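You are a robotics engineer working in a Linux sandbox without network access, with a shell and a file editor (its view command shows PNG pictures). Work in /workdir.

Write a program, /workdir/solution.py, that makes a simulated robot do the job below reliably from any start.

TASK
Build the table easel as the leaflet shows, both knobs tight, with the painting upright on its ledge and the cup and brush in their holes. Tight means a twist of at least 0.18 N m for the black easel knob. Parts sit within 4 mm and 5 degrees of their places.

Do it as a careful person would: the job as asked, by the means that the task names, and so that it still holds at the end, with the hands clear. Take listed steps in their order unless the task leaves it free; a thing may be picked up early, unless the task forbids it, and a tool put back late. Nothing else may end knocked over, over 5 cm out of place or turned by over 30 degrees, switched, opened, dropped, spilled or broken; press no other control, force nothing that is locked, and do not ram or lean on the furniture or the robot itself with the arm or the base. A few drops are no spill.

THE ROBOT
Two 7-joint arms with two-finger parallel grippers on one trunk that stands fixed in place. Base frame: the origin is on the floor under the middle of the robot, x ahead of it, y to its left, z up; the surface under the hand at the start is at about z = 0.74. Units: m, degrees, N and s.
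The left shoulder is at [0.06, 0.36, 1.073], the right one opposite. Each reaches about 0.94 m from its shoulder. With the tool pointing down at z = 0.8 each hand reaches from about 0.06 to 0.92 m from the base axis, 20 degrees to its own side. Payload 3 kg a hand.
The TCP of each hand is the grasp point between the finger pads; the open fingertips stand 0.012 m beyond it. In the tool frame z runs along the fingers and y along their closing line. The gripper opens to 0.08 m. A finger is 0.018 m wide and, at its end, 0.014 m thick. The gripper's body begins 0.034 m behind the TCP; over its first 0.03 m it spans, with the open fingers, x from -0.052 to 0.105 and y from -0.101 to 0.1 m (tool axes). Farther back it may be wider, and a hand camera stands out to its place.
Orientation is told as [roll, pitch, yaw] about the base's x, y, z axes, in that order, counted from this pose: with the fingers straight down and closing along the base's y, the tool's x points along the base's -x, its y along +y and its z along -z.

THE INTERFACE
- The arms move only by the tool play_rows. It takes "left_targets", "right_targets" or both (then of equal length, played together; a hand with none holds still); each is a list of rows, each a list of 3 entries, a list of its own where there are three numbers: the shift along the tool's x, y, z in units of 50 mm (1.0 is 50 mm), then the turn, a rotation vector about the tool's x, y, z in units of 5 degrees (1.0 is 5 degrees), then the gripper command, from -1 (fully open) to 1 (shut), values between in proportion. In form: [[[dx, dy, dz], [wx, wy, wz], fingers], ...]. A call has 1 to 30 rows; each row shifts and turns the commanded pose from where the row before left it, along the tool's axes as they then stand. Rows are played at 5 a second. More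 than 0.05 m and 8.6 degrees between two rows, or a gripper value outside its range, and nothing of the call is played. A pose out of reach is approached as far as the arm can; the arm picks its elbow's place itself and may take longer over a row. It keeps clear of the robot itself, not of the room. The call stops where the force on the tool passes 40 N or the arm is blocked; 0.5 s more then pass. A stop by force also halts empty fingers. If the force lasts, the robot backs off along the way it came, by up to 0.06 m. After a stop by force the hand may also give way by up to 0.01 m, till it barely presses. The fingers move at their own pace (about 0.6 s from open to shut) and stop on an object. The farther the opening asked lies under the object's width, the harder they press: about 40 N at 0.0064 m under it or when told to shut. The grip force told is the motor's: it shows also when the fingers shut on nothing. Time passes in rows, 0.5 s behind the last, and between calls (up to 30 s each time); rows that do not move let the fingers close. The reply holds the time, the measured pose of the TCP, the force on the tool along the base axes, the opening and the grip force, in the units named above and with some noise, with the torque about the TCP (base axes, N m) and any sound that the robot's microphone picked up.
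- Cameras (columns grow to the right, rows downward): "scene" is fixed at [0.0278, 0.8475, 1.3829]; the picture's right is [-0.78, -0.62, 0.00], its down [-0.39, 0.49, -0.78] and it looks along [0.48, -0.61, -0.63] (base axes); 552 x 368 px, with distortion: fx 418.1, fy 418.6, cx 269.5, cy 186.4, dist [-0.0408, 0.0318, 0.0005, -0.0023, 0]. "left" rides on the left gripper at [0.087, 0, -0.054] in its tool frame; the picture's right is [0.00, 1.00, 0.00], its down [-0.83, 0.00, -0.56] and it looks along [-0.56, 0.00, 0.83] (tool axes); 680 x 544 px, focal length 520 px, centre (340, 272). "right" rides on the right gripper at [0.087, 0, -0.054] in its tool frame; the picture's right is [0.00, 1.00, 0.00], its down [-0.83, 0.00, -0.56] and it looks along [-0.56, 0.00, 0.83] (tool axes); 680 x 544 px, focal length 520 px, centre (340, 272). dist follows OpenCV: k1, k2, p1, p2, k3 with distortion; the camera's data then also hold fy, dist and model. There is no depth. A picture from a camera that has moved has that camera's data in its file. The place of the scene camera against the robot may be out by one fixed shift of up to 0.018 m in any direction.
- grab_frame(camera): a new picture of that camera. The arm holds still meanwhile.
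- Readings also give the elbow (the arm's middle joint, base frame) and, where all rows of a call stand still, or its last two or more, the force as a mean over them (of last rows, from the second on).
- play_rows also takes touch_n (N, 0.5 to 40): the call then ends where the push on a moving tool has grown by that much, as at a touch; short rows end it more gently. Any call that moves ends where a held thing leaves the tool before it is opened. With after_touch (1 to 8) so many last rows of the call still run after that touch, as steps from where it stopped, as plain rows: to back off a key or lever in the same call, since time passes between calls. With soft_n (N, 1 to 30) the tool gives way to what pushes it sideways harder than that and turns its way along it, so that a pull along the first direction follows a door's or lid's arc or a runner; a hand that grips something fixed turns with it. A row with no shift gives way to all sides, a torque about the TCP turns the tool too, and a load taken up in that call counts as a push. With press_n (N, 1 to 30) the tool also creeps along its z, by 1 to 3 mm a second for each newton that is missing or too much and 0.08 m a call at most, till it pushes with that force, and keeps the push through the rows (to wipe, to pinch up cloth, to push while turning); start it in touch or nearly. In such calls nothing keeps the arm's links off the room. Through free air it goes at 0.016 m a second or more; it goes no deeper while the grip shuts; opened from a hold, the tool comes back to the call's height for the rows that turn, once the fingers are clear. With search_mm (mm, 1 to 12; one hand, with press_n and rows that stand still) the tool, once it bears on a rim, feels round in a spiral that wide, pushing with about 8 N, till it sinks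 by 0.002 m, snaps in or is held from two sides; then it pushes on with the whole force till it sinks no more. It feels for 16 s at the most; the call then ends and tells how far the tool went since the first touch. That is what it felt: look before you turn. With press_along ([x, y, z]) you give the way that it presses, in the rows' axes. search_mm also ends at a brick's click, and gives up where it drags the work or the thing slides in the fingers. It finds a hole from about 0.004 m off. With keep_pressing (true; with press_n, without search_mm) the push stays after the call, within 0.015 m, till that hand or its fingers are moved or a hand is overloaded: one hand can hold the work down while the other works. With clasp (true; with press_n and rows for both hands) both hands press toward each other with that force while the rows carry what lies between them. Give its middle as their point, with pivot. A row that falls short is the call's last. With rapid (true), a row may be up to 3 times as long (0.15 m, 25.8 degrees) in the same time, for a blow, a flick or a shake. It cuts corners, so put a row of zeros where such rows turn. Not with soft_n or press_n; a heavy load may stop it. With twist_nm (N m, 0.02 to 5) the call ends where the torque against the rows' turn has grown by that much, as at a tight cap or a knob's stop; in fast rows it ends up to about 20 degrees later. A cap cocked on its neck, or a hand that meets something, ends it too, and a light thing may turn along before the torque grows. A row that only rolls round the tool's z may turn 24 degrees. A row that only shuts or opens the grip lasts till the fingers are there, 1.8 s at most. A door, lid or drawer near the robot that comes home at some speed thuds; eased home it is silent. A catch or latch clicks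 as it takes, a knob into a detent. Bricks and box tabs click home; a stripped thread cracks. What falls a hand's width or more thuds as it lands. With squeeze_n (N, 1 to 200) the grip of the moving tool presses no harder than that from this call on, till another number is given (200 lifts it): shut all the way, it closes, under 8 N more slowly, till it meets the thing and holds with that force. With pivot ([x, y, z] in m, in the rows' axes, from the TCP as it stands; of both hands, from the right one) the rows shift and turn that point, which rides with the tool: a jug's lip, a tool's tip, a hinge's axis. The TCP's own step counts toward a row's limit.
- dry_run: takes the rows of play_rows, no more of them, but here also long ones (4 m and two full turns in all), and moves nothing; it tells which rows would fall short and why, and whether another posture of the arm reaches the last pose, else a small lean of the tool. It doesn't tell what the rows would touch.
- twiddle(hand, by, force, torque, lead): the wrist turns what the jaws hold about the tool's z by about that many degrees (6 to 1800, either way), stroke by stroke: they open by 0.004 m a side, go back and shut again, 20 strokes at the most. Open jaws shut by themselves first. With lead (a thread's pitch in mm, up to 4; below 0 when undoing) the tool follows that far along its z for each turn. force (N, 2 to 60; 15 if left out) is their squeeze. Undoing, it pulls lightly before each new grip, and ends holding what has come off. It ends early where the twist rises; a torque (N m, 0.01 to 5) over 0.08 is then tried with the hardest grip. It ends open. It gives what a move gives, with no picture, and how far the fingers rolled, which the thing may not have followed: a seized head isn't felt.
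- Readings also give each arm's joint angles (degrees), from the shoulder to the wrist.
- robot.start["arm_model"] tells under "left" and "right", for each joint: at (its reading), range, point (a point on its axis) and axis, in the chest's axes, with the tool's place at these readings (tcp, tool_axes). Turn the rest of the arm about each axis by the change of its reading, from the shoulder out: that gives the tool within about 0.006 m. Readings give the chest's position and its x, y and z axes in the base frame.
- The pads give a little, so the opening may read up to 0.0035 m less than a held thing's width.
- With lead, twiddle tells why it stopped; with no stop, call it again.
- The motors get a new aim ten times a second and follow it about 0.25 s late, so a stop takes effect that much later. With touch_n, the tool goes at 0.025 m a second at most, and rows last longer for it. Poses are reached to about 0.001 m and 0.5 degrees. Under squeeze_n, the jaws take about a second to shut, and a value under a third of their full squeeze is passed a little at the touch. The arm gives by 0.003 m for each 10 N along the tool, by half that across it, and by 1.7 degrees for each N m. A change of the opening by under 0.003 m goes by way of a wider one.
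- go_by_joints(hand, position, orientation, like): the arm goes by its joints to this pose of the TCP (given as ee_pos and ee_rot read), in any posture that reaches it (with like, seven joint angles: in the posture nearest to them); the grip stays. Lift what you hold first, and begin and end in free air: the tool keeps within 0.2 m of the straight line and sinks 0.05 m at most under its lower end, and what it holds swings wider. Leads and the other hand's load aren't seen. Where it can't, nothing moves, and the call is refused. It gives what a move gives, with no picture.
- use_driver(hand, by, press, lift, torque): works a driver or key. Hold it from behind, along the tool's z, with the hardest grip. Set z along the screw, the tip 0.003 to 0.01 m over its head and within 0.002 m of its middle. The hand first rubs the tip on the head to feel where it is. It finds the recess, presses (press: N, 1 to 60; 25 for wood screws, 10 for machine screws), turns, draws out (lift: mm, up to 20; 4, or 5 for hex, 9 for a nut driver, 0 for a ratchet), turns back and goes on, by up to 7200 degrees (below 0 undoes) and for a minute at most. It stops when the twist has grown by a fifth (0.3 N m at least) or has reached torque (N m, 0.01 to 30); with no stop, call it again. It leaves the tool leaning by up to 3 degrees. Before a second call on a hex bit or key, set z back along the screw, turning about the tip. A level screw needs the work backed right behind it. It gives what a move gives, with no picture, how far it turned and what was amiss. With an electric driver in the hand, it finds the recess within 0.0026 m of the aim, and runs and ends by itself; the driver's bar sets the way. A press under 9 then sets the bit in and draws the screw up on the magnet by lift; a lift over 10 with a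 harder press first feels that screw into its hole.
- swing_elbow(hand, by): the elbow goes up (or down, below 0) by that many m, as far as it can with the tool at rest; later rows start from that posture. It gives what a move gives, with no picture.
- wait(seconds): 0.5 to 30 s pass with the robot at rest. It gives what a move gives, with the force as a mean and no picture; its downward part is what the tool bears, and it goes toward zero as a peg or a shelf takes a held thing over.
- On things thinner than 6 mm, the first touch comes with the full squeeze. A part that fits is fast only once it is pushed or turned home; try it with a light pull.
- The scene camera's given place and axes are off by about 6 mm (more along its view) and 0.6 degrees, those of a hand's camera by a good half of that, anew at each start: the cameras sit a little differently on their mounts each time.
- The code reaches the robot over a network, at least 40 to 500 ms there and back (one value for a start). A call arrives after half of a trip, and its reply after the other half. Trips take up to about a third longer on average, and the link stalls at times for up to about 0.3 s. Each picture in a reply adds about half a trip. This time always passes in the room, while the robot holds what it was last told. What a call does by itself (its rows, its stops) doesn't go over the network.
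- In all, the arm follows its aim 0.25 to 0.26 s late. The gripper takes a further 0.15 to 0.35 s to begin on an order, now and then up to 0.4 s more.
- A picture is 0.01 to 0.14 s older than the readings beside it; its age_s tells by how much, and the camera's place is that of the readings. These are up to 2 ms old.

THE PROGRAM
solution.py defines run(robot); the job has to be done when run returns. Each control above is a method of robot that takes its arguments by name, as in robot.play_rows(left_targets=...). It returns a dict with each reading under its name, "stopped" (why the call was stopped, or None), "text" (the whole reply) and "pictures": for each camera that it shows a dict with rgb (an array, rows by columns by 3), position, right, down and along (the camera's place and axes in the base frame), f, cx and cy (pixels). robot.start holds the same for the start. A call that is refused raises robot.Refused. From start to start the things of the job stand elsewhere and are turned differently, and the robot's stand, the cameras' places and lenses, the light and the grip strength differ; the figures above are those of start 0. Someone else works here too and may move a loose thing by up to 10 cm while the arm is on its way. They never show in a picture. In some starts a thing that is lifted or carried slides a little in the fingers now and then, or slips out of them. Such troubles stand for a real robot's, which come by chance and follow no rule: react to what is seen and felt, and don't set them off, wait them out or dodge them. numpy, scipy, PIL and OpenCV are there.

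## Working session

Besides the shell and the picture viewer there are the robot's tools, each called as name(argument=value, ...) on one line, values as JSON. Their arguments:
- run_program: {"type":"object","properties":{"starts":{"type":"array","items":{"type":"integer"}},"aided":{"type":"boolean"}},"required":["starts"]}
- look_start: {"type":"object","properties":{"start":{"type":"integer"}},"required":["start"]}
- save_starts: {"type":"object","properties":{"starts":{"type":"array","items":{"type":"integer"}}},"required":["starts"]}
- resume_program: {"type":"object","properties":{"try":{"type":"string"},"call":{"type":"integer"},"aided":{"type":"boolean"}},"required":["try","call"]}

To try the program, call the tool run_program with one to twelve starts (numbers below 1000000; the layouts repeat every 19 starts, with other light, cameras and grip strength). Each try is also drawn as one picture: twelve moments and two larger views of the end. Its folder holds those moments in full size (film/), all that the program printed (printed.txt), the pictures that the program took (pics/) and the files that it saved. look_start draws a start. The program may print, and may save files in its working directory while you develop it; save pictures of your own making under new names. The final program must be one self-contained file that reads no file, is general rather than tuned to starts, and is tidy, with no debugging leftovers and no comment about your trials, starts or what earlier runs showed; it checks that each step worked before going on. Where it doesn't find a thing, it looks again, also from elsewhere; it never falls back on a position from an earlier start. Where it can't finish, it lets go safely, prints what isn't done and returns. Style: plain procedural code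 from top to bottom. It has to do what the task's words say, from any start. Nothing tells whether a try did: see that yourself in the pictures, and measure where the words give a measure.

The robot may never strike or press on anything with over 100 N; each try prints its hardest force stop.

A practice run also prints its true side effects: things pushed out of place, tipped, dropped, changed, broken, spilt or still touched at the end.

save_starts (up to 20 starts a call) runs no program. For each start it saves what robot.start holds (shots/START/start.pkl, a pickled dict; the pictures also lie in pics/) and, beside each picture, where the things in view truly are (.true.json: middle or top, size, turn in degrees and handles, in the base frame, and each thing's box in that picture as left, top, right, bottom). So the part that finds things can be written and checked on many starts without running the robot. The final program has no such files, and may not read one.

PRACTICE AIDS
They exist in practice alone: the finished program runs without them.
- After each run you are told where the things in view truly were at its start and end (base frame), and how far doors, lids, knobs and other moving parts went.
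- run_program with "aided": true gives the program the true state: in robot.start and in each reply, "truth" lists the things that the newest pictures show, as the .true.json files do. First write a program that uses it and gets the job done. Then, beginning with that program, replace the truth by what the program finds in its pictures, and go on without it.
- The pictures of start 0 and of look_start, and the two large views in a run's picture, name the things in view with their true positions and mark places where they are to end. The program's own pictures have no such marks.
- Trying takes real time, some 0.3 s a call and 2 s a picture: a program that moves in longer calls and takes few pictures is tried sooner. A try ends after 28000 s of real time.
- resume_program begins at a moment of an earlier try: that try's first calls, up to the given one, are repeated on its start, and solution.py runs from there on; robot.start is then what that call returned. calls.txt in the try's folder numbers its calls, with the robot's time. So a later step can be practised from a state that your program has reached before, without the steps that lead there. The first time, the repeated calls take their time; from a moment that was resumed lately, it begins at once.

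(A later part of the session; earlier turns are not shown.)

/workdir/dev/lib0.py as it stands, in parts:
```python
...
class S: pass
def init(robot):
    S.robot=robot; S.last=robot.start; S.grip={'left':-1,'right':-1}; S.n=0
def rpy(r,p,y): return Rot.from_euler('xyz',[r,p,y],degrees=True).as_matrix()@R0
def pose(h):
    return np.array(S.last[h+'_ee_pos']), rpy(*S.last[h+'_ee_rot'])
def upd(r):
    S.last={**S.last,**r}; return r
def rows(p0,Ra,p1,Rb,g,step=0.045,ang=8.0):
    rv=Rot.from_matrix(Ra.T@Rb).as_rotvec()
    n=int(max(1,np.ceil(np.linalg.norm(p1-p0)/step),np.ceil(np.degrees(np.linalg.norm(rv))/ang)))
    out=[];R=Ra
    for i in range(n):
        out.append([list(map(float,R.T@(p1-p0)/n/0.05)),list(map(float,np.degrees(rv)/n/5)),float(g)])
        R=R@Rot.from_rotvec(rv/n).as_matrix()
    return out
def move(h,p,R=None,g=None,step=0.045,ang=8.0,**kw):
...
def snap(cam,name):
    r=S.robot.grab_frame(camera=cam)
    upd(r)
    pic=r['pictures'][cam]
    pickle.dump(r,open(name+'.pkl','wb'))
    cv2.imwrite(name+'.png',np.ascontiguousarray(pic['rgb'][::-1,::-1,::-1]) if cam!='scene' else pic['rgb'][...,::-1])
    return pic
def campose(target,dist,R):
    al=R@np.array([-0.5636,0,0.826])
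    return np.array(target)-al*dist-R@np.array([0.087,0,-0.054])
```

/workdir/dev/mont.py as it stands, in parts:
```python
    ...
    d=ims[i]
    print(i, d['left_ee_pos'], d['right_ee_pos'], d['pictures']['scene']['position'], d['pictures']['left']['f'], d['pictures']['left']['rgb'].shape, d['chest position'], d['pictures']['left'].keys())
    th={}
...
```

View /workdir/dev/a.png

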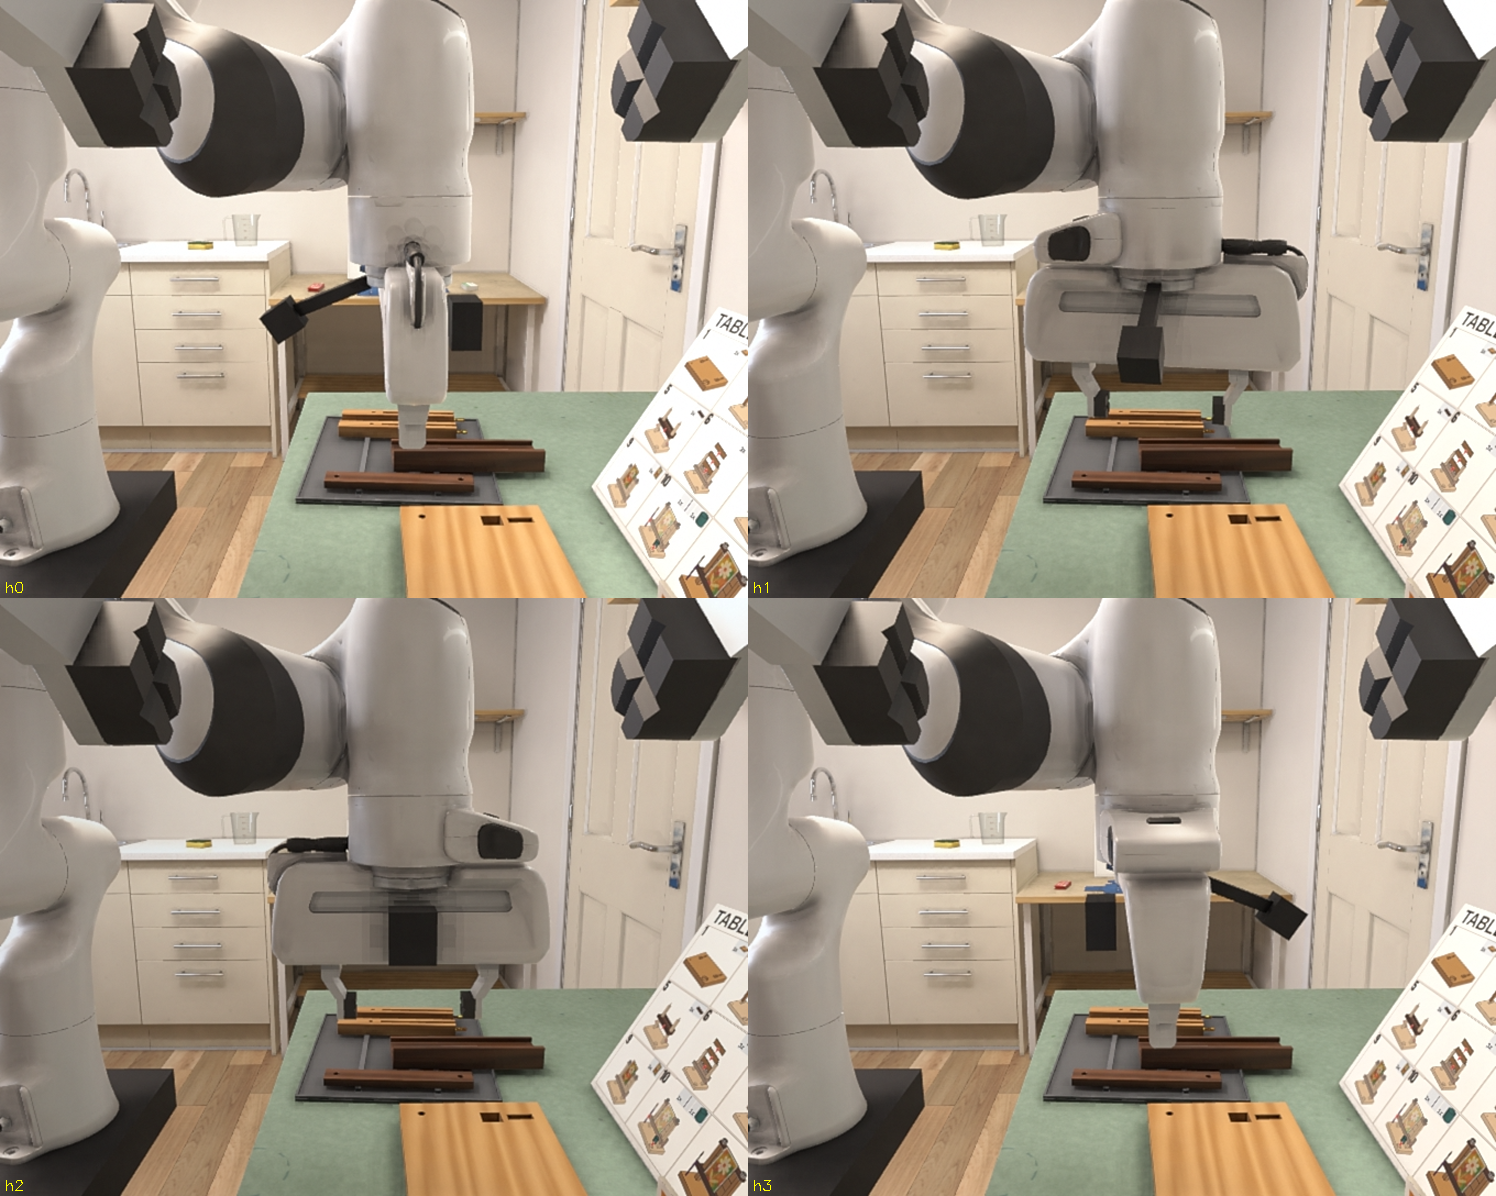

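```bash
cd /workdir
python3 - <<'E'
import cv2,numpy as np
def crop(f,x,y,s=110,z=5):
    im=cv2.imread('runs/005_start0/'+f+'.png'); c=im[max(0,y-s//2):max(0,y-s//2)+s,x-s//2:x-s//2+s]
    return cv2.resize(c,(s*z*0+440,440),interpolation=cv2.INTER_CUBIC)
a=[crop('base_l',353,322),crop('up_a',240,400),crop('up_b',285,160),crop('up_side',95,278),
crop('peg_top',250,278),crop('knob',350,287,120),crop('brace_side',350,280,190),crop('ledge_end',255,350)]
cv2.imwrite('dev/a.png',np.vstack([np.hstack(a[:4]),np.hstack(a[4:])]))
E
```

```text
(no output)
```

View /workdir/dev/a.png

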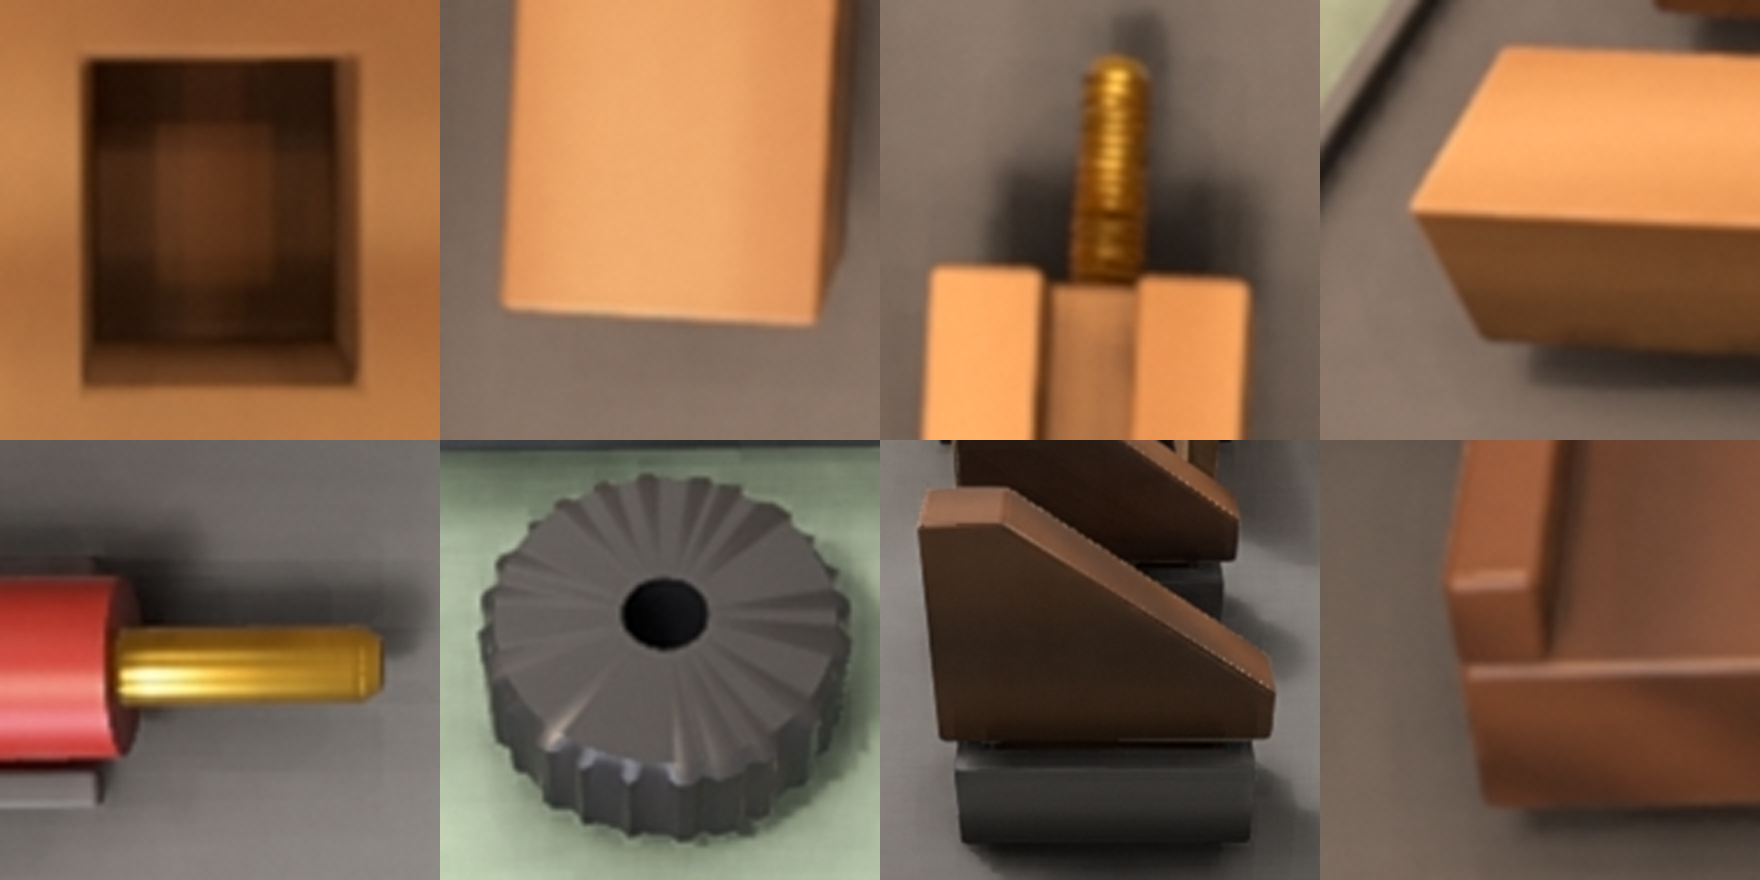

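```bash
cd /workdir; cat > solution.py <<'E'
import sys,os,time
sys.path.insert(0,'/workdir/dev')
from lib0 import *
def rel(h,ds,**kw):
    p,R=pose(h)
    return upd(S.robot.play_rows(**{h+'_targets':[[list(map(float,R.T@np.array(d)/0.05)),[0,0,0],-1] for d in ds]},**kw))
def run(robot):
    init(robot)
    h='left'; rng=np.random.default_rng(0)
    np.set_printoptions(precision=1,suppress=True,floatmode='fixed',linewidth=200)
    for mode in ['g1','g.6','dither','slow']:
        print(mode)
        for k in range(5):
            T=np.array([0.55,0.2,0.92])+rng.uniform(-1,1,3)*[0.08,0.1,0.03]
            move(h,T+[0,0,0.03],rpy(0,0,0)); move(h,T)
            out=[]
            for i in range(5):
                e=T-pose(h)[0]; out.append(-e*1000)
                if mode=='g1': rel(h,[e])
                elif mode=='g.6': rel(h,[0.6*e])
                elif mode=='slow': rel(h,[e/3]*3+[e*0]*3)
                else:
                    pts=[e+np.array([0,0,a]) for a in (0.002,-0.0015,0.001,-0.0005,0)]
                    rel(h,np.diff([e*0]+pts,axis=0))
            out.append((pose(h)[0]-T)*1000)
            rel(h,[[0,0,-0.001]]*4); out.append((pose(h)[0]-T)*1000)
            print(*out,S.last['left_ee_rot'])
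    k=0
    for h,park,views in [('left',[0.4,0.6,1.15],[(0,34,0,.27),(0,10,0,.27),(0,15,-90,.27),(0,15,80,.27),(0,20,-170,.27),(0,10,-45,.2),(0,0,0,.40)]),('right',[0.4,-0.5,1.15],[(0,0,45,.33),(0,-10,90,.3),(0,-10,10,.33),(0,0,130,.3),(0,-20,45,.42)])]:
        for r,p,y,d in views:
            R=rpy(r,p,y)
            if y==-170: move(h,[0.55,0.2,1.0],rpy(0,0,-40))
            if y==-170 or y==80: move(h,[0.55,0.2,1.0],rpy(0,0,-90 if y<0 else 0))
            if y==-45: move(h,[0.55,0.2,1.0],rpy(0,0,-90))
            move(h,campose([0.592,0.234,0.766],d,R),R); upd(robot.wait(seconds=0.5)); snap(h,'cal_%s_%d'%(h,k)); k+=1
        move(h,park,rpy(0,0,0))
E
```

```text
(no output)
```

run_program(starts=[0])

```text
start 0: the program ran to its end; ended at 252 s after 202 calls; force stops 0; side effects: none; picture: runs/007_start0/film.png
truly, at the start (base frame, m): easel base middle [0.592, 0.234, 0.753], turned -89.0 degrees; easel upright middle [0.518, 0.648, 0.762], turned -1.0 degrees; easel brace middle [0.555, -0.13, 0.77], turned -90.0 degrees; red ledge peg middle [0.474, 0.026, 0.753], turned 0.0 degrees; easel upright middle [0.515, 0.596, 0.762], turned -1.0 degrees; easel brace middle [0.555, -0.175, 0.77], turned -90.0 degrees; red ledge peg middle [0.474, -0.056, 0.753], turned -180.0 degrees; easel ledge middle [0.607, 0.501, 0.768], turned -178.0 degrees; easel slat middle [0.53, -0.015, 0.765], turned -90.0 degrees; easel slat middle [0.575, -0.015, 0.765], turned -90.0 degrees; easel slat middle [0.62, -0.015, 0.765], turned -90.0 degrees; easel top rail middle [0.503, 0.428, 0.758], turned -3.0 degrees; flower painting middle [0.67, -0.015, 0.821], turned -90.0 degrees; teal dipper middle [0.466, -0.174, 0.763], turned -108.0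 degrees; purple brush middle [0.66, -0.16, 0.823], turned -90.0 degrees; black easel knob middle [0.344, -0.06, 0.747], turned 90.0 degrees
truly, at the end (base frame, m): easel base middle [0.592, 0.234, 0.753], turned -89.0 degrees; easel upright middle [0.518, 0.648, 0.762], turned -1.0 degrees; easel brace middle [0.555, -0.13, 0.77], turned -90.0 degrees; red ledge peg middle [0.474, 0.026, 0.753], turned 0.0 degrees; easel upright middle [0.515, 0.596, 0.762], turned -1.0 degrees; easel brace middle [0.555, -0.175, 0.77], turned -90.0 degrees; red ledge peg middle [0.474, -0.056, 0.753], turned -180.0 degrees; easel ledge middle [0.607, 0.501, 0.768], turned -178.0 degrees; easel slat middle [0.53, -0.015, 0.765], turned -90.0 degrees; easel slat middle [0.575, -0.015, 0.765], turned -90.0 degrees; easel slat middle [0.62, -0.015, 0.765], turned -90.0 degrees; easel top rail middle [0.503, 0.428, 0.758], turned -3.0 degrees; flower painting middle [0.67, -0.015, 0.821], turned -90.0 degrees; teal dipper middle [0.466, -0.174, 0.763], turned -108.0 degrees; purple brush middle [0.66, -0.16, 0.823], turned -90.0 degrees; black easel knob middle [0.344, -0.06, 0.747], turned 90.0 degrees
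 -0.8] [-0.5  0.7 -1.3] [ 0.2 -0.2 -0.2] [ 0.1 -0.1 -0.3] [ 0.2 -0.2 -0.3] [-0.4  0.2 -4.2] [0.0, 0.0, 0.0]
[-0.7  0.5  1.0] [ 0.0 -0.3 -0.0] [ 0.5 -1.0 -0.0] [-0.3 -0.2 -1.2] [-0.1 -0.2  0.2] [ 0.0 -0.2  0.2] [-0.8  0.7 -3.3] [0.0, 0.0, 0.0]
[0.1 1.2 0.2] [-0.8  0.5 -0.3] [ 0.6 -0.4 -0.1] [ 0.1 -0.1  0.2] [ 0.1 -0.3  0.2] [ 0.1 -0.1 -1.0] [-0.2  0.2 -5.6] [0.0, 0.0, 0.0]
[1.3 0.7 0.9] [-0.4 -0.4  0.2] [0.6 0.2 0.3] [-1.0  0.3  0.4] [ 0.4  0.8 -0.1] [-0.5  0.5  0.0] [-0.3  0.2 -4.5] [0.0, 0.0, 0.0]
g.6
[ 0.3 -0.8  0.6] [-0.1 -0.1 -1.4] [-0.0 -0.4 -1.1] [-0.7  0.3 -0.4] [-0.6  0.3 -0.3] [-0.0 -0.5  0.8] [ 0.3 -0.2 -4.8] [0.0, 0.0, 0.0]
[ 0.8 -0.7  0.7] [-0.2  0.1 -0.1] [-0.2 -0.0  0.0] [-0.1  0.1  1.0] [-0.1  0.2  0.1] [-0.2  0.2  0.1] [ 0.0  0.1 -4.2] [0.0, 0.0, 0.0]
[ 1.1 -0.4 -1.2] [0.4 0.4 0.3] [0.5 0.3 0.3] [0.5 0.3 0.3] [-0.3  0.1 -0.1] [-0.2  0.1 -0.1] [ 0.2 -0.0 -3.5] [0.0, 0.0, 0.0]
[-0.7 -0.1 -0.3] [-0.2  0.3  0.5] [-0.3  0.2  0.3] [1.1 0.1 0.3] [ 0.1 -0.4 -0.1] [ 0.2 -0.4 -0.1] [ 0.2 -0.3 -3.2] [0.0, 0.0, 0.0]
[-0.9 -0.4  0.3] [-0.8 -0.6  0.3] [-0.0  0.2  0.3] [-0.0  0.2  0.3] [-0.0  0.2  0.3] [ 0.7 -0.6 -0.9] [ 0.3 -0.3 -4.6] [0.0, 0.0, 0.0]
dither
[ 0.2 -1.8 -0.2] [-0.4  0.2 -0.4] [-0.1  0.4  1.0] [ 0.5 -0.6 -0.8] [-0.8  0.3  0.7] [0.3 0.7 0.1] [ 0.9  0.3 -3.9] [0.0, 0.0, 0.0]
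[-0.2 -0.2 -0.6] [1.7 1.0 0.2] [ 0.2 -0.4 -0.1] [-0.2  0.0 -1.0] [-0.0 -0.3  0.5] [-0.1 -0.2  0.2] [-0.1  0.0 -4.7] [0.0, 0.0, 0.0]
[-0.7  0.0  1.1] [-1.5  0.1 -1.6] [-0.0  0.1  1.5] [-0.2  0.0 -1.7] [-0.1 -0.1 -0.9] [-0.5  0.6  0.9] [ 0.1 -0.3 -2.9] [0.0, 0.0, 0.0]
[-1.0 -0.7  1.1] [-0.1 -0.5 -0.2] [0.5 0.2 0.8] [0.1 0.8 0.4] [-0.7 -0.7  0.1] [ 0.3  0.4 -0.8] [ 0.1  0.2 -5.0] [0.0, 0.0, 0.0]
[ 1.4 -1.0  0.2] [-0.4 -0.9 -0.6] [-0.8  1.0 -0.6] [0.7 0.0 0.7] [-0.3  0.2 -0.8] [ 0.3 -0.9  0.6] [ 0.5  0.3 -4.2] [0.0, 0.0, 0.0]
slow
[-2.6  0.5  0.0] [0.4 0.5 0.1] [ 0.2 -0.6  0.0] [0.4 0.7 0.2] [ 0.2 -0.5  0.2] [ 0.5  0.5 -0.6] [-1.1  0.3 -4.1] [0.0, 0.0, 0.0]
[ 1.9 -1.0 -0.1] [-0.5  1.0 -0.8] [0.4 0.4 0.4] [-0.3 -0.4 -0.6] [-0.7 -0.2  0.2] [0.4 0.6 0.4] [ 1.2  0.9 -4.1] [0.0, 0.0, 0.0]
[ 0.1  0.6 -0.5] [-0.2 -1.1  0.4] [1.5 0.4 0.3] [-1.1  0.5 -0.1] [-0.4 -0.2 -0.4] [-0.4 -0.2 -0.4] [ 0.3 -0.6 -4.1] [0.0, 0.0, 0.0]
[0.6 1.3 0.3] [-1.8 -0.1  0.4] [ 1.1 -1.6 -0.6] [-0.3  0.2 -0.2] [-1.1 -0.6  0.4] [ 0.4  0.9 -0.3] [ 0.7  0.7 -3.9] [0.0, 0.0, 0.0]
[ 1.0 -1.5  0.4] [-0.4  0.5 -1.1] [ 0.5 -0.5 -1.0] [ 0.3 -0.3 -0.1] [-0.8 -0.1 -0.1] [-0.3  0.5 -0.2] [ 0.4 -0.0 -4.0] [0.0, 0.0, 0.0]
```

```bash
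cd /workdir; mkdir -p src
cat > src/10_geometry.py <<'E'
"""Builds the table easel: finds the parts with the hand cameras, then follows the leaflet step by step."""
import itertools

import cv2
import numpy as np
from scipy.spatial import ConvexHull
from scipy.spatial.transform import Rotation

MM = 0.001
X, Y, Z = np.eye(3)
HANDS = ("left", "right")


# ---------------------------------------------------------------- frames

def turn(axis, degrees):
    return Rotation.from_rotvec(np.asarray(axis, float) * np.radians(degrees)).as_matrix()


def frame(position=(0, 0, 0), rotation=None):
    pose = np.eye(4)
    pose[:3, 3] = position
    if rotation is not None:
        pose[:3, :3] = rotation
    return pose


def frame_mm(x, y, z, rotation=None):
    return frame(np.array([x, y, z]) * MM, rotation)


def inverse(pose):
    return frame(-pose[:3, :3].T @ pose[:3, 3], pose[:3, :3].T)


def apply(pose, points):
    return np.asarray(points) @ pose[:3, :3].T + pose[:3, 3]


def shifted(pose, by):
    return frame(pose[:3, 3] + by, pose[:3, :3])


def unit(vectors):
    return vectors / np.maximum(np.linalg.norm(vectors, axis=-1, keepdims=True), 1e-12)


def turn_between(first, second):
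    """Rotation vector (base axes, radians) that takes the first pose's axes to the second's."""
    return Rotation.from_matrix(second[:3, :3] @ first[:3, :3].T).as_rotvec()


def gap(first, second):
    """Distance (m) and angle (degrees) between two poses."""
    return np.linalg.norm(first[:3, 3] - second[:3, 3]), np.degrees(np.linalg.norm(turn_between(first, second)))


def small_move(step):
    return frame(step[:3], Rotation.from_rotvec(step[3:]).as_matrix())


def align(source, target):
    """The shortest rotation that takes one direction to another."""
    axis = np.cross(source, target)
    return turn(unit(axis), np.degrees(np.arctan2(np.linalg.norm(axis), source @ target)))


def yaw_of(direction):
    return np.degrees(np.arctan2(direction[1], direction[0]))


def wrap(degrees):
    return (degrees + 180) % 360 - 180


# ---------------------------------------------------------------- shapes (given in mm, kept in m)

def solid(corners, edges=None):
    corners = np.asarray(corners, float) * MM
    planes = np.unique(ConvexHull(corners).equations.round(7) + 0.0, axis=0)
    middle = (corners.min(0) + corners.max(0)) / 2
    return {"planes": planes, "corners": corners, "middle": middle,
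            "radius": np.linalg.norm(corners - middle, axis=1).max(),
            "edges": [(corners[a], corners[b]) for a, b in edges or []]}


def prism(outline, axis, low, high, sharp=True):
    """A convex outline in the two other axes, drawn out along one axis."""
    n = len(outline)
    corners = [np.insert(np.array(point, float), axis, level) for level in (low, high) for point in outline]
    edges = [(i + k, (i + 1) % n + k) for i in range(n) for k in (0, n)] + [(i, i + n) for i in range(n)]
    return solid(corners, edges if sharp else None)


def box(x0, x1, y0, y1, z0, z1, sharp=True):
    return prism([(x0, y0), (x1, y0), (x1, y1), (x0, y1)], 2, z0, z1, sharp)


def circle(radius, count):
    angles = np.arange(count) * 2 * np.pi / count
    return radius * np.column_stack([np.cos(angles), np.sin(angles)])


def cylinder(radius, z0, z1):
    return prism(circle(radius, 12), 2, z0, z1, sharp=False)


def rectangle(x, y, z, width, depth):
    corners = [np.array([x + a * width / 2, y + b * depth / 2, z]) * MM for a, b in ((-1, -1), (1, -1), (1, 1), (-1, 1))]
    return [(corners[i], corners[(i + 1) % 4]) for i in range(4)]


def depth_in(piece, points):
    """Signed distance of points from a convex piece; negative inside."""
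    return (points @ piece["planes"][:, :3].T + piece["planes"][:, 3]).max(-1)


def along_line(start, end, spacing):
    count = max(1, int(round(np.linalg.norm(end - start) / spacing)))
    return start + ((np.arange(count) + 0.5) / count)[:, None] * (end - start)


def skin_of(piece, spacing):
    """Points that cover the surface of a convex piece."""
    corners = piece["corners"]
    points = []
    for a, b, c in corners[ConvexHull(corners).simplices]:
        count = int(max(np.linalg.norm(b - a), np.linalg.norm(c - a), np.linalg.norm(c - b)) / spacing * 2) + 1
        i, j = np.nonzero(np.add.outer(np.arange(count + 1), np.arange(count + 1)) <= count)
        points.append(a + np.outer(i / count, b - a) + np.outer(j / count, c - a))
    points = np.vstack([corners] + points)
    first = np.unique(np.round(points / spacing).astype(int), axis=0, return_index=True)[1]
    return points[np.union1d(first, np.arange(len(corners)))]


def shape(solids, lines=(), rings=(), rods=(), spacing=2.0):
    """A part's model: convex pieces, and points on the edges that a camera can see.

    rings are (centre, axis, radius); rods are (z0, z1, radius0, radius1) about the part's z.
    """
    spacing *= MM
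    points, tangents = [np.zeros((0, 3))], [np.zeros((0, 3))]
    for start, end in [edge for piece in solids for edge in piece["edges"]]:
        run, tangent = along_line(start, end, spacing), unit(end - start)
        around = circle(0.2 * MM, 16) @ turn(Z, 7)[:2, :2] @ align(Z, tangent)[:, :2].T if tangent[2] > -0.99 else \
            circle(0.2 * MM, 16) @ turn(Z, 7)[:2, :2] @ np.eye(3)[:2]
        filled = np.min([depth_in(piece, run[:, None] + around) for piece in solids], axis=0) < 0
        run = run[~np.isin(filled.sum(1), (8, 16))]
        points.append(run)
        tangents.append(np.tile(tangent, (len(run), 1)))
    for start, end in lines:
        points.append(along_line(start, end, min(spacing, 2 * MM)))
        tangents.append(np.tile(unit(end - start), (len(points[-1]), 1)))
    for centre, axis, radius in rings:
        spokes = circle(1, max(12, int(2 * np.pi * radius / 1.5))) @ align(Z, axis)[:, :2].T
        points.append((np.array(centre) + radius * spokes) * MM)
        tangents.append(np.cross(axis, spokes))
    flanks = [along_line(np.array([z0, r0]) * MM, np.array([z1, r1]) * MM, 1.5 * MM) for z0, z1, r0, r1 in rods]
    corners = np.vstack([piece["corners"] for piece in solids])
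    return {"solids": solids, "points": np.vstack(points), "tangents": np.vstack(tangents),
            "flanks": np.vstack([np.zeros((0, 2))] + flanks), "corners": corners,
            "middle": (corners.min(0) + corners.max(0)) / 2,
            "skin": np.vstack([skin_of(piece, 6 * MM) for piece in solids])}

E
cat > src/20_kit.py <<'E'

# ---------------------------------------------------------------- the kit
# Axes of every part as it sits in the easel: x to the right, y to the back, z up.

SHAPES = {
    "base": shape([box(-118, 118, -88, 88, 0, 26)],
                  lines=[edge for x in (-85, 85) for edge in rectangle(x, 22, 26, 21, 25) + rectangle(x, 57, 26, 11, 31)],
                  rings=[((-94, -62, 26), Z, 4.6), ((80, -58, 26), Z, 20.5)], spacing=4),
    "upright": shape([box(-10, 4.5, -12, 12, 0, 200), box(4.5, 10, -12, 12, 0, 76), box(4.5, 10, -12, -3.5, 76, 200),
                      box(4.5, 10, 3.5, 12, 76, 200), cylinder(2.5, 200, 217)],
                     rings=[((x, 0, 57), X, 3.5) for x in (-10, 10)], rods=[(201, 215, 2.5, 2.5)], spacing=2.5),
    "brace": shape([prism([(0, 0), (45, 0), (45, 8), (10, 35), (0, 35)], 0, -5, 5), box(-5, 5, 8, 38, -12, 0)], spacing=1.5),
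    "peg": shape([cylinder(7, -22, 0), cylinder(3, 0, 20)], rings=[((0, 0, -22), Z, 6.5), ((0, 0, 0), Z, 6.8), ((0, 0, 20), Z, 2.2)],
                 rods=[(-21, -1, 7, 7), (1, 18.5, 3, 3)]),
    "ledge": shape([box(-112, 112, -47, -13, 0, 12), box(-74, 74, -13, 13, 0, 12), box(-112, -96, -13, 13, 0, 12),
                    box(96, 112, -13, 13, 0, 12), box(-112, 112, 13, 20, 0, 34), box(-112, 112, -47, -42, 12, 20)], spacing=3),
    "slat": shape([box(-80, 80, -3, 3, 0, 39)], spacing=2.5),
    "rail": shape([box(-104, 104, -14, 14, 0, 12)], rings=[((x, 0, z), Z, 4) for x in (-85, 85) for z in (0, 12)], spacing=2.5),
    "knob": shape([cylinder(13.5, 0, 14)], rings=[((0, 0, z), Z, r) for z in (0, 14) for r in (13.3, 3)], rods=[(1, 13, 13.5, 13.5)]),
    "painting": shape([box(-52.5, 52.5, -2, 2, 0, 150)], spacing=2.5),
    "cup": shape([cylinder(20, 0, 34)], rings=[((0, 0, 0), Z, 20), ((0, 0, 34), Z, 20), ((0, 0, 34), Z, 17)], rods=[(1, 33, 20, 20)]),
    "brush": shape([cylinder(4, 0, 154)], rods=[(0, 130, 4, 4)]),
}

E
cat > src/30_fit.py <<'E'

# ---------------------------------------------------------------- fitting a model to pictures

state = {"mount": {hand: np.eye(4) for hand in HANDS}}


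def view_from(reply, hand):
    """What the fitting needs of one picture of a hand's camera."""
    picture = reply["pictures"][hand]
    axes = np.column_stack([picture["right"], picture["down"], picture["along"]])
    rgb = np.asarray(picture["rgb"], np.float32)
    return {"hand": hand, "given": frame(picture["position"], Rotation.from_matrix(axes).as_matrix()),
            "f": picture["f"], "centre": np.array([picture["cx"], picture["cy"]]) - 0.5,
            "rgb": rgb, "tone": cv2.GaussianBlur(np.sqrt(rgb + 10), (0, 0), 0.7),
            "tool": tool_pose(reply, hand), "opening": reply[hand + "_grip_width"]}


def tool_pose(reply, hand):
    angles = Rotation.from_euler("xyz", reply[hand + "_ee_rot"], degrees=True).as_matrix()
    return frame(reply[hand + "_ee_pos"], angles @ DOWN)


def camera_of(view):
    return view["given"] @ state["mount"][view["hand"]]


def project(view, points):
    local = apply(inverse(camera_of(view)), points)
    return local[..., :2] / np.maximum(local[..., 2:], 1e-4) * view["f"] + view["centre"], local


def in_picture(view, pixels, local, border=3):
    height, width = view["rgb"].shape[:2]
    return (local[..., 2] > 0.02) & (pixels > border).all(-1) & (pixels < (width - border, height - border)).all(-1)


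def hidden(eye, points, bodies):
    """Which points are hidden from the eye by (pose, pieces, growth) bodies."""
    blocked = np.zeros(len(points), bool)
    for pose, pieces, growth in bodies:
        back = inverse(pose)
        start = apply(back, eye)
        rays = apply(back, points) - start
        length = np.linalg.norm(rays, axis=1)
        for piece in pieces:
            offset = piece["middle"] - start
            near = offset @ offset - (rays @ offset / length) ** 2 < (piece["radius"] + abs(growth)) ** 2
            near = np.nonzero(near & ~blocked)[0]
            if len(near):
                normals = piece["planes"][:, :3]
                rate = rays[near] @ normals.T
                cross = (growth - normals @ start - piece["planes"][:, 3]) / np.where(rate == 0, 1e-12, rate)
                enter = np.maximum(np.where(rate < 0, cross, 0).max(1), 0)
                blocked[near] = enter < np.minimum(np.where(rate >= 0, cross, 1).min(1), 1)
    return blocked


def finger_bodies(tool, opening):
    return [(tool @ frame(rotation=turn(Z, angle)) @ frame((0, opening / 2, 0)), FINGER_SHADOW, 0.0) for angle in (0, 180)]


def visible_edges(view, parts, others):
    """Edge points and tangents (base frame) of (kind, pose) parts that this view shows."""
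    eye = camera_of(view)[:3, 3]
    points, tangents, spacing = [], [], []
    for kind, pose in parts:
        model = SHAPES[kind]
        points.append(apply(pose, model["points"]))
        tangents.append(model["tangents"] @ pose[:3, :3].T)
        if len(model["flanks"]):
            local = apply(inverse(pose), eye)
            facing = unit(local * (1, 1, 0))
            height, radius = model["flanks"][:, :1], model["flanks"][:, 1:]
            sine = np.minimum(radius / max(np.hypot(*local[:2]), 1e-6), 1)
            for side in (-1, 1):
                spoke = sine * facing + side * np.sqrt(1 - sine ** 2) * np.cross(Z, facing)
                points.append(apply(pose, height * Z + radius * spoke)[sine[:, 0] < 0.9])
                tangents.append(np.tile(pose[:3, 2], (len(points[-1]), 1)))
    points, tangents = np.vstack(points), np.vstack(tangents)
    keep = in_picture(view, *project(view, points)) & (np.abs((unit(points - eye) * tangents).sum(1)) < 0.985)
    points, tangents = points[keep], tangents[keep]
    bodies = [(pose, SHAPES[kind]["solids"], -0.15 * MM) for kind, pose in list(parts) + list(others)]
    keep = ~hidden(eye, points, bodies + finger_bodies(view["tool"], view["opening"]))
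    return points[keep], tangents[keep]


def edge_profiles(view, points, tangents, reach):
    """Contrast across each edge point at half-pixel steps, and how the point moves across the edge."""
    pixels, local = project(view, points)
    ahead = project(view, points + tangents * 0.5 * MM)[0] - pixels
    along = unit(ahead)
    across = along[:, ::-1] * (1, -1)
    steps = np.arange(-2 * reach - 1, 2 * reach + 2) / 2
    tones = 0
    for offset in (-1.5, 0, 1.5):
        grid = (pixels[:, None] + steps[:, None] * across[:, None] + offset * along[:, None]).astype(np.float32)
        tones = tones + cv2.remap(view["tone"], grid, None, cv2.INTER_LINEAR, borderMode=cv2.BORDER_REPLICATE) / 3
    slope = tones[:, 2:] - tones[:, :-2]
    grey = slope.mean(-1, keepdims=True)
    contrast = np.sqrt(grey[..., 0] ** 2 + 3 * ((slope - grey) ** 2).sum(-1))
    gain = np.column_stack([across, -(across * local[:, :2]).sum(1) / local[:, 2]]) * (view["f"] / local[:, 2:])
    weight = np.minimum(1, np.linalg.norm(ahead, axis=1) * 4 / 4.0)
    return contrast, gain @ camera_of(view)[:3, :3].T, weight


def edge_peaks(contrast):
    """Sub-pixel places and strengths of the contrast peaks of each profile."""
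    left, middle, right = contrast[:, :-2], contrast[:, 1:-1], contrast[:, 2:]
    is_peak = (middle >= left) & (middle > right) & (middle > 0.07)
    fine = 0.5 * (left - right) / np.minimum(left - 2 * middle + right, -1e-6)
    places = (np.arange(middle.shape[1]) - (middle.shape[1] - 1) / 2 + np.clip(fine, -1, 1)) / 2
    return places, np.where(is_peak, middle ** 2 / (middle ** 2 + 0.25 ** 2), 0)


def twist_rates(points, gain, pivot):
    local, gain = apply(inverse(pivot), points), gain @ pivot[:3, :3]
    return np.hstack([gain, np.cross(local, gain)])


def best_start(contrast, rates, weight, spread):
    """Searches the whole prior for the move that puts the edge points on the most contrast."""
    rng = np.random.default_rng(0)
    pick = rng.permutation(len(rates))[:350]
    score = (contrast[pick] / (contrast[pick] + 0.4) * weight[pick, None]).astype(np.float32)
    rates, middle = rates[pick], (contrast.shape[1] - 1) / 2
    steps = np.vstack([np.zeros(6), rng.normal(size=(2500, 6)) * spread])
    for blur in (4.0, 2.5, 1.5, 1.0, 0.7):
        soft = cv2.GaussianBlur(score, (0, 0), sigmaX=blur, sigmaY=0.01)
        soft[:, [0, -1]] = 0
        index = np.clip(steps @ rates.T * 2 + middle + 0.5, 0, 2 * middle).astype(int)
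        value = soft[np.arange(len(pick)), index].sum(1) / weight[pick].sum() - 0.004 * ((steps / spread) ** 2).sum(1)
        best = steps[np.argsort(-value)[:40]]
        scatter = np.linalg.inv(rates.T @ rates / len(pick) / (0.35 * blur) ** 2 + np.diag(4 / spread ** 2))
        steps = np.vstack([best, np.repeat(best, 25, 0) + rng.normal(size=(1000, 6)) @ np.linalg.cholesky(scatter).T])
    return best[0]


def spread_of(shift_mm, turn_degrees):
    return np.r_[np.ones(3) * shift_mm * MM, np.radians(np.ones(3) * turn_degrees)]


def fit(parts, views, pivot, spread, others=(), calibrate=False, search=True):
    """Moves rigidly joined (kind, pose) parts until their edges lie on those in the views.

    spread is how far they may be off, along and about the pivot's axes. With calibrate the cameras' mounts are
    fitted too. Returns the move (base frame), the share of edge points that match, and the remaining uncertainty.
    """
    step = np.zeros(6)
    hands = [hand for hand in HANDS if calibrate and any(view["hand"] == hand for view in views)]
    prior = np.concatenate([spread] + [spread_of(4, 0.5)] * len(hands))
    stages = ([None] if search else []) + ([8.0, 5.0, 3.0] if calibrate else []) + [2.0, 1.2, 0.8]
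    for scale in stages:
        move = pivot @ small_move(step) @ inverse(pivot)
        placed = [(kind, move @ pose) for kind, pose in parts]
        reach = 36 if scale is None else int(2.5 * scale + 3)
        contrast, rates, weight = [], [], []
        for view in views:
            points, tangents = visible_edges(view, placed, others)
            if len(points):
                profile, gain, share = edge_profiles(view, points, tangents, reach)
                mounts = [-twist_rates(points, gain, camera_of(view)) * (hand == view["hand"]) for hand in hands]
                contrast.append(profile)
                rates.append(np.hstack([twist_rates(points, gain, shifted(pivot, pivot[:3, :3] @ step[:3]))] + mounts))
                weight.append(share)
        if sum(map(len, weight)) < 12:
            return np.eye(4), 0.0, spread
        contrast, rates, weight = np.vstack(contrast), np.vstack(rates), np.concatenate(weight)
        if scale is None:
            step = best_start(contrast, rates[:, :6], weight, spread)
            continue
        places, strength = edge_peaks(contrast)
        so_far = np.concatenate([step] + [np.r_[state["mount"][hand][:3, 3], turn_between(np.eye(4), state["mount"][hand])] for hand in hands])
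        change = np.zeros(len(prior))
        for _ in range(8):
            miss = places - (rates @ change)[:, None]
            match = strength * np.exp(-0.5 * (miss / scale) ** 2)
            chosen = np.arange(len(miss)), match.argmax(1)
            trust = match[chosen] * weight / max(1.0, 0.5 * scale) ** 2 * min(1.0, 300 / weight.sum()) ** 0.5
            normal = rates.T @ (rates * trust[:, None]) + np.diag(prior ** -2)
            change = np.linalg.solve(normal, rates.T @ (trust * places[chosen]) - so_far / prior ** 2)
        step = np.r_[step[:3] + change[:3], (Rotation.from_rotvec(change[3:6]) * Rotation.from_rotvec(step[3:])).as_rotvec()]
        for i, hand in enumerate(hands):
            state["mount"][hand] = state["mount"][hand] @ small_move(change[6 * i + 6:6 * i + 12])
    quality = (weight * (match[chosen] > 0.2)).sum() / weight.sum()
    return pivot @ small_move(step) @ inverse(pivot), quality, np.sqrt(np.diag(np.linalg.inv(normal)))[:6]

E
cat > src/15_hand.py <<'E'

# ---------------------------------------------------------------- the hand (tool frame)

DOWN = np.diag([-1.0, 1.0, -1.0])
FINGER_SHADOW = [box(-11, 11, -1, 16, -16, 13), prism([(2, -12), (16, -12), (28, -30), (28, -40), (2, -40)], 0, -12, 12)]

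E
cat > dev/build.py <<'E'
import sys,glob,re
def text(extra=None,final=False):
    s=''.join(open(f).read() for f in sorted(glob.glob('/workdir/src/*.py')))
    if final: s=''.join(l for l in s.splitlines(True) if '#DBG' not in l)
    if extra: s+='\n\n'+''.join(open(e).read()+'\n' for e in extra)
    return s
if __name__=='__main__':
    a=sys.argv[1:]
    if a==['final']: open('/workdir/solution.py','w').write(text(final=True))
    else: open('/workdir/solution.py','w').write(text(['/workdir/dev/dbg.py']+a))
E
cat > dev/dbg.py <<'E'
import pickle
np.set_printoptions(precision=2,suppress=True,linewidth=200)
def load(f):
    r=pickle.load(open(f,'rb')); h=[k for k in r['pictures'] if k!='scene'][0]
    return view_from(r,h)
def draw(view,parts,others=(),z=2,crop=False,pad=25,size=None,fingers=False):
    im=view['rgb'][...,::-1].astype(np.uint8)
    px=project(view,visible_edges(view,parts,others)[0])[0] if parts else np.zeros((0,2))
    x0=y0=0
    if crop and len(px):
        c=(px.min(0)+px.max(0))/2; s=int((px.max(0)-px.min(0)).max()+2*pad); s=min(s,680)
        x0,y0=int(c[0]-s/2),int(c[1]-s/2)
        im=cv2.warpAffine(im,np.float32([[1,0,-x0],[0,1,-y0]]),(s,s)); z=(size or 480)/s
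    im=cv2.resize(im,None,fx=z,fy=z,interpolation=cv2.INTER_CUBIC)
    for p in px: cv2.circle(im,tuple(int(round(v*16)) for v in ((p-(x0,y0)+0.5)*z-0.5)),14,(255,255,0),-1,cv2.LINE_AA,4)
    if fingers:
        for pose,pieces,g in finger_bodies(view['tool'],view['opening']):
            for pc in pieces:
                for a,b in pc['edges']:
                    q=(project(view,apply(pose,[a,b]))[0]-(x0,y0)+0.5)*z
                    cv2.line(im,tuple(q[0].astype(int).tolist()),tuple(q[1].astype(int).tolist()),(255,0,255),1)
    if crop: im=cv2.resize(im,(size or 480,size or 480))
    return np.ascontiguousarray(im[::-1,::-1])
def sheet(ims,cols,out):
    ims=list(ims)
    while len(ims)%cols: ims.append(ims[0]*0)
    cv2.imwrite(out,np.vstack([np.hstack(ims[i:i+cols]) for i in range(0,len(ims),cols)]))
def p6(T):
    return np.r_[T[:3,3]*1000,Rotation.from_matrix(T[:3,:3]).as_euler('xyz',degrees=True)]
E
cat > dev/env.py <<'E'
import sys; sys.path.insert(0,'/workdir/dev')
import build
exec(compile(build.text(['/workdir/dev/dbg.py']),'/workdir/dev/all_dump.py','exec'))
open('/workdir/dev/all_dump.py','w').write(build.text(['/workdir/dev/dbg.py']))
E
cat > dev/t_cal.py <<'E'
import time; t=time.time()
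from env import *
import glob
print(time.time()-t)
vs=[load(f) for f in sorted(glob.glob('/workdir/runs/007_start0/cal_*.pkl'))]+[load('/workdir/runs/005_start0/base_%s.pkl'%k) for k in ['top','l','r','obl']]
B=frame([0.592,0.234,0.74],turn(Z,-89))
for it in range(3):
    t=time.time()
    mv,q,u=fit([('base',B)],vs,frame(B[:3,3]),spread_of(3,[.05,.05,1]),calibrate=True,search=False); B=mv@B
    print(p6(B),q,u*1000,time.time()-t); print([p6(state['mount'][h]) for h in HANDS])
for v in vs:
    mv,q,u=fit([('base',B)],[v],frame(B[:3,3]),spread_of([3,3,3],[.01,.01,1]),search=False)
    print(v['hand'],p6(mv@B)-p6(B),round(q,2))
pickle.dump((state['mount'],B),open('/workdir/dev/cal0.pkl','wb'))
sheet([draw(v,[('base',B)],z=1.3,fingers=True) for v in (vs[2],vs[7],vs[-3],vs[-1])],2,'/workdir/dev/a.png')
E
cd dev; python3 t_cal.py
```

```text
1.1104660034179688Traceback (most recent call last):
  File "/workdir/dev/t_cal.py", line 5, in <module>
    vs=[load(f) for f in sorted(glob.glob('/workdir/runs/007_start0/cal_*.pkl'))]+[load('/workdir/runs/005_start0/base_%s.pkl'%k) for k in ['top','l','r','obl']]
        ~~~~^^^
  File "/workdir/dev/all_dump.py", line 387, in load
    return view_from(r,h)
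  File "/workdir/dev/all_dump.py", line 209, in view_from
    "tool": tool_pose(reply, hand), "opening": reply[hand + "_grip_width"]}
            ~~~~~~~~~^^^^^^^^^^^^^
  File "/workdir/dev/all_dump.py", line 213, in tool_pose
    angles = Rotation.from_euler("xyz", reply[hand + "_ee_rot"], degrees=True).as_matrix()
                                        ~~~~~^^^^^^^^^^^^^^^^^^
KeyError: 'left_ee_rot'
```

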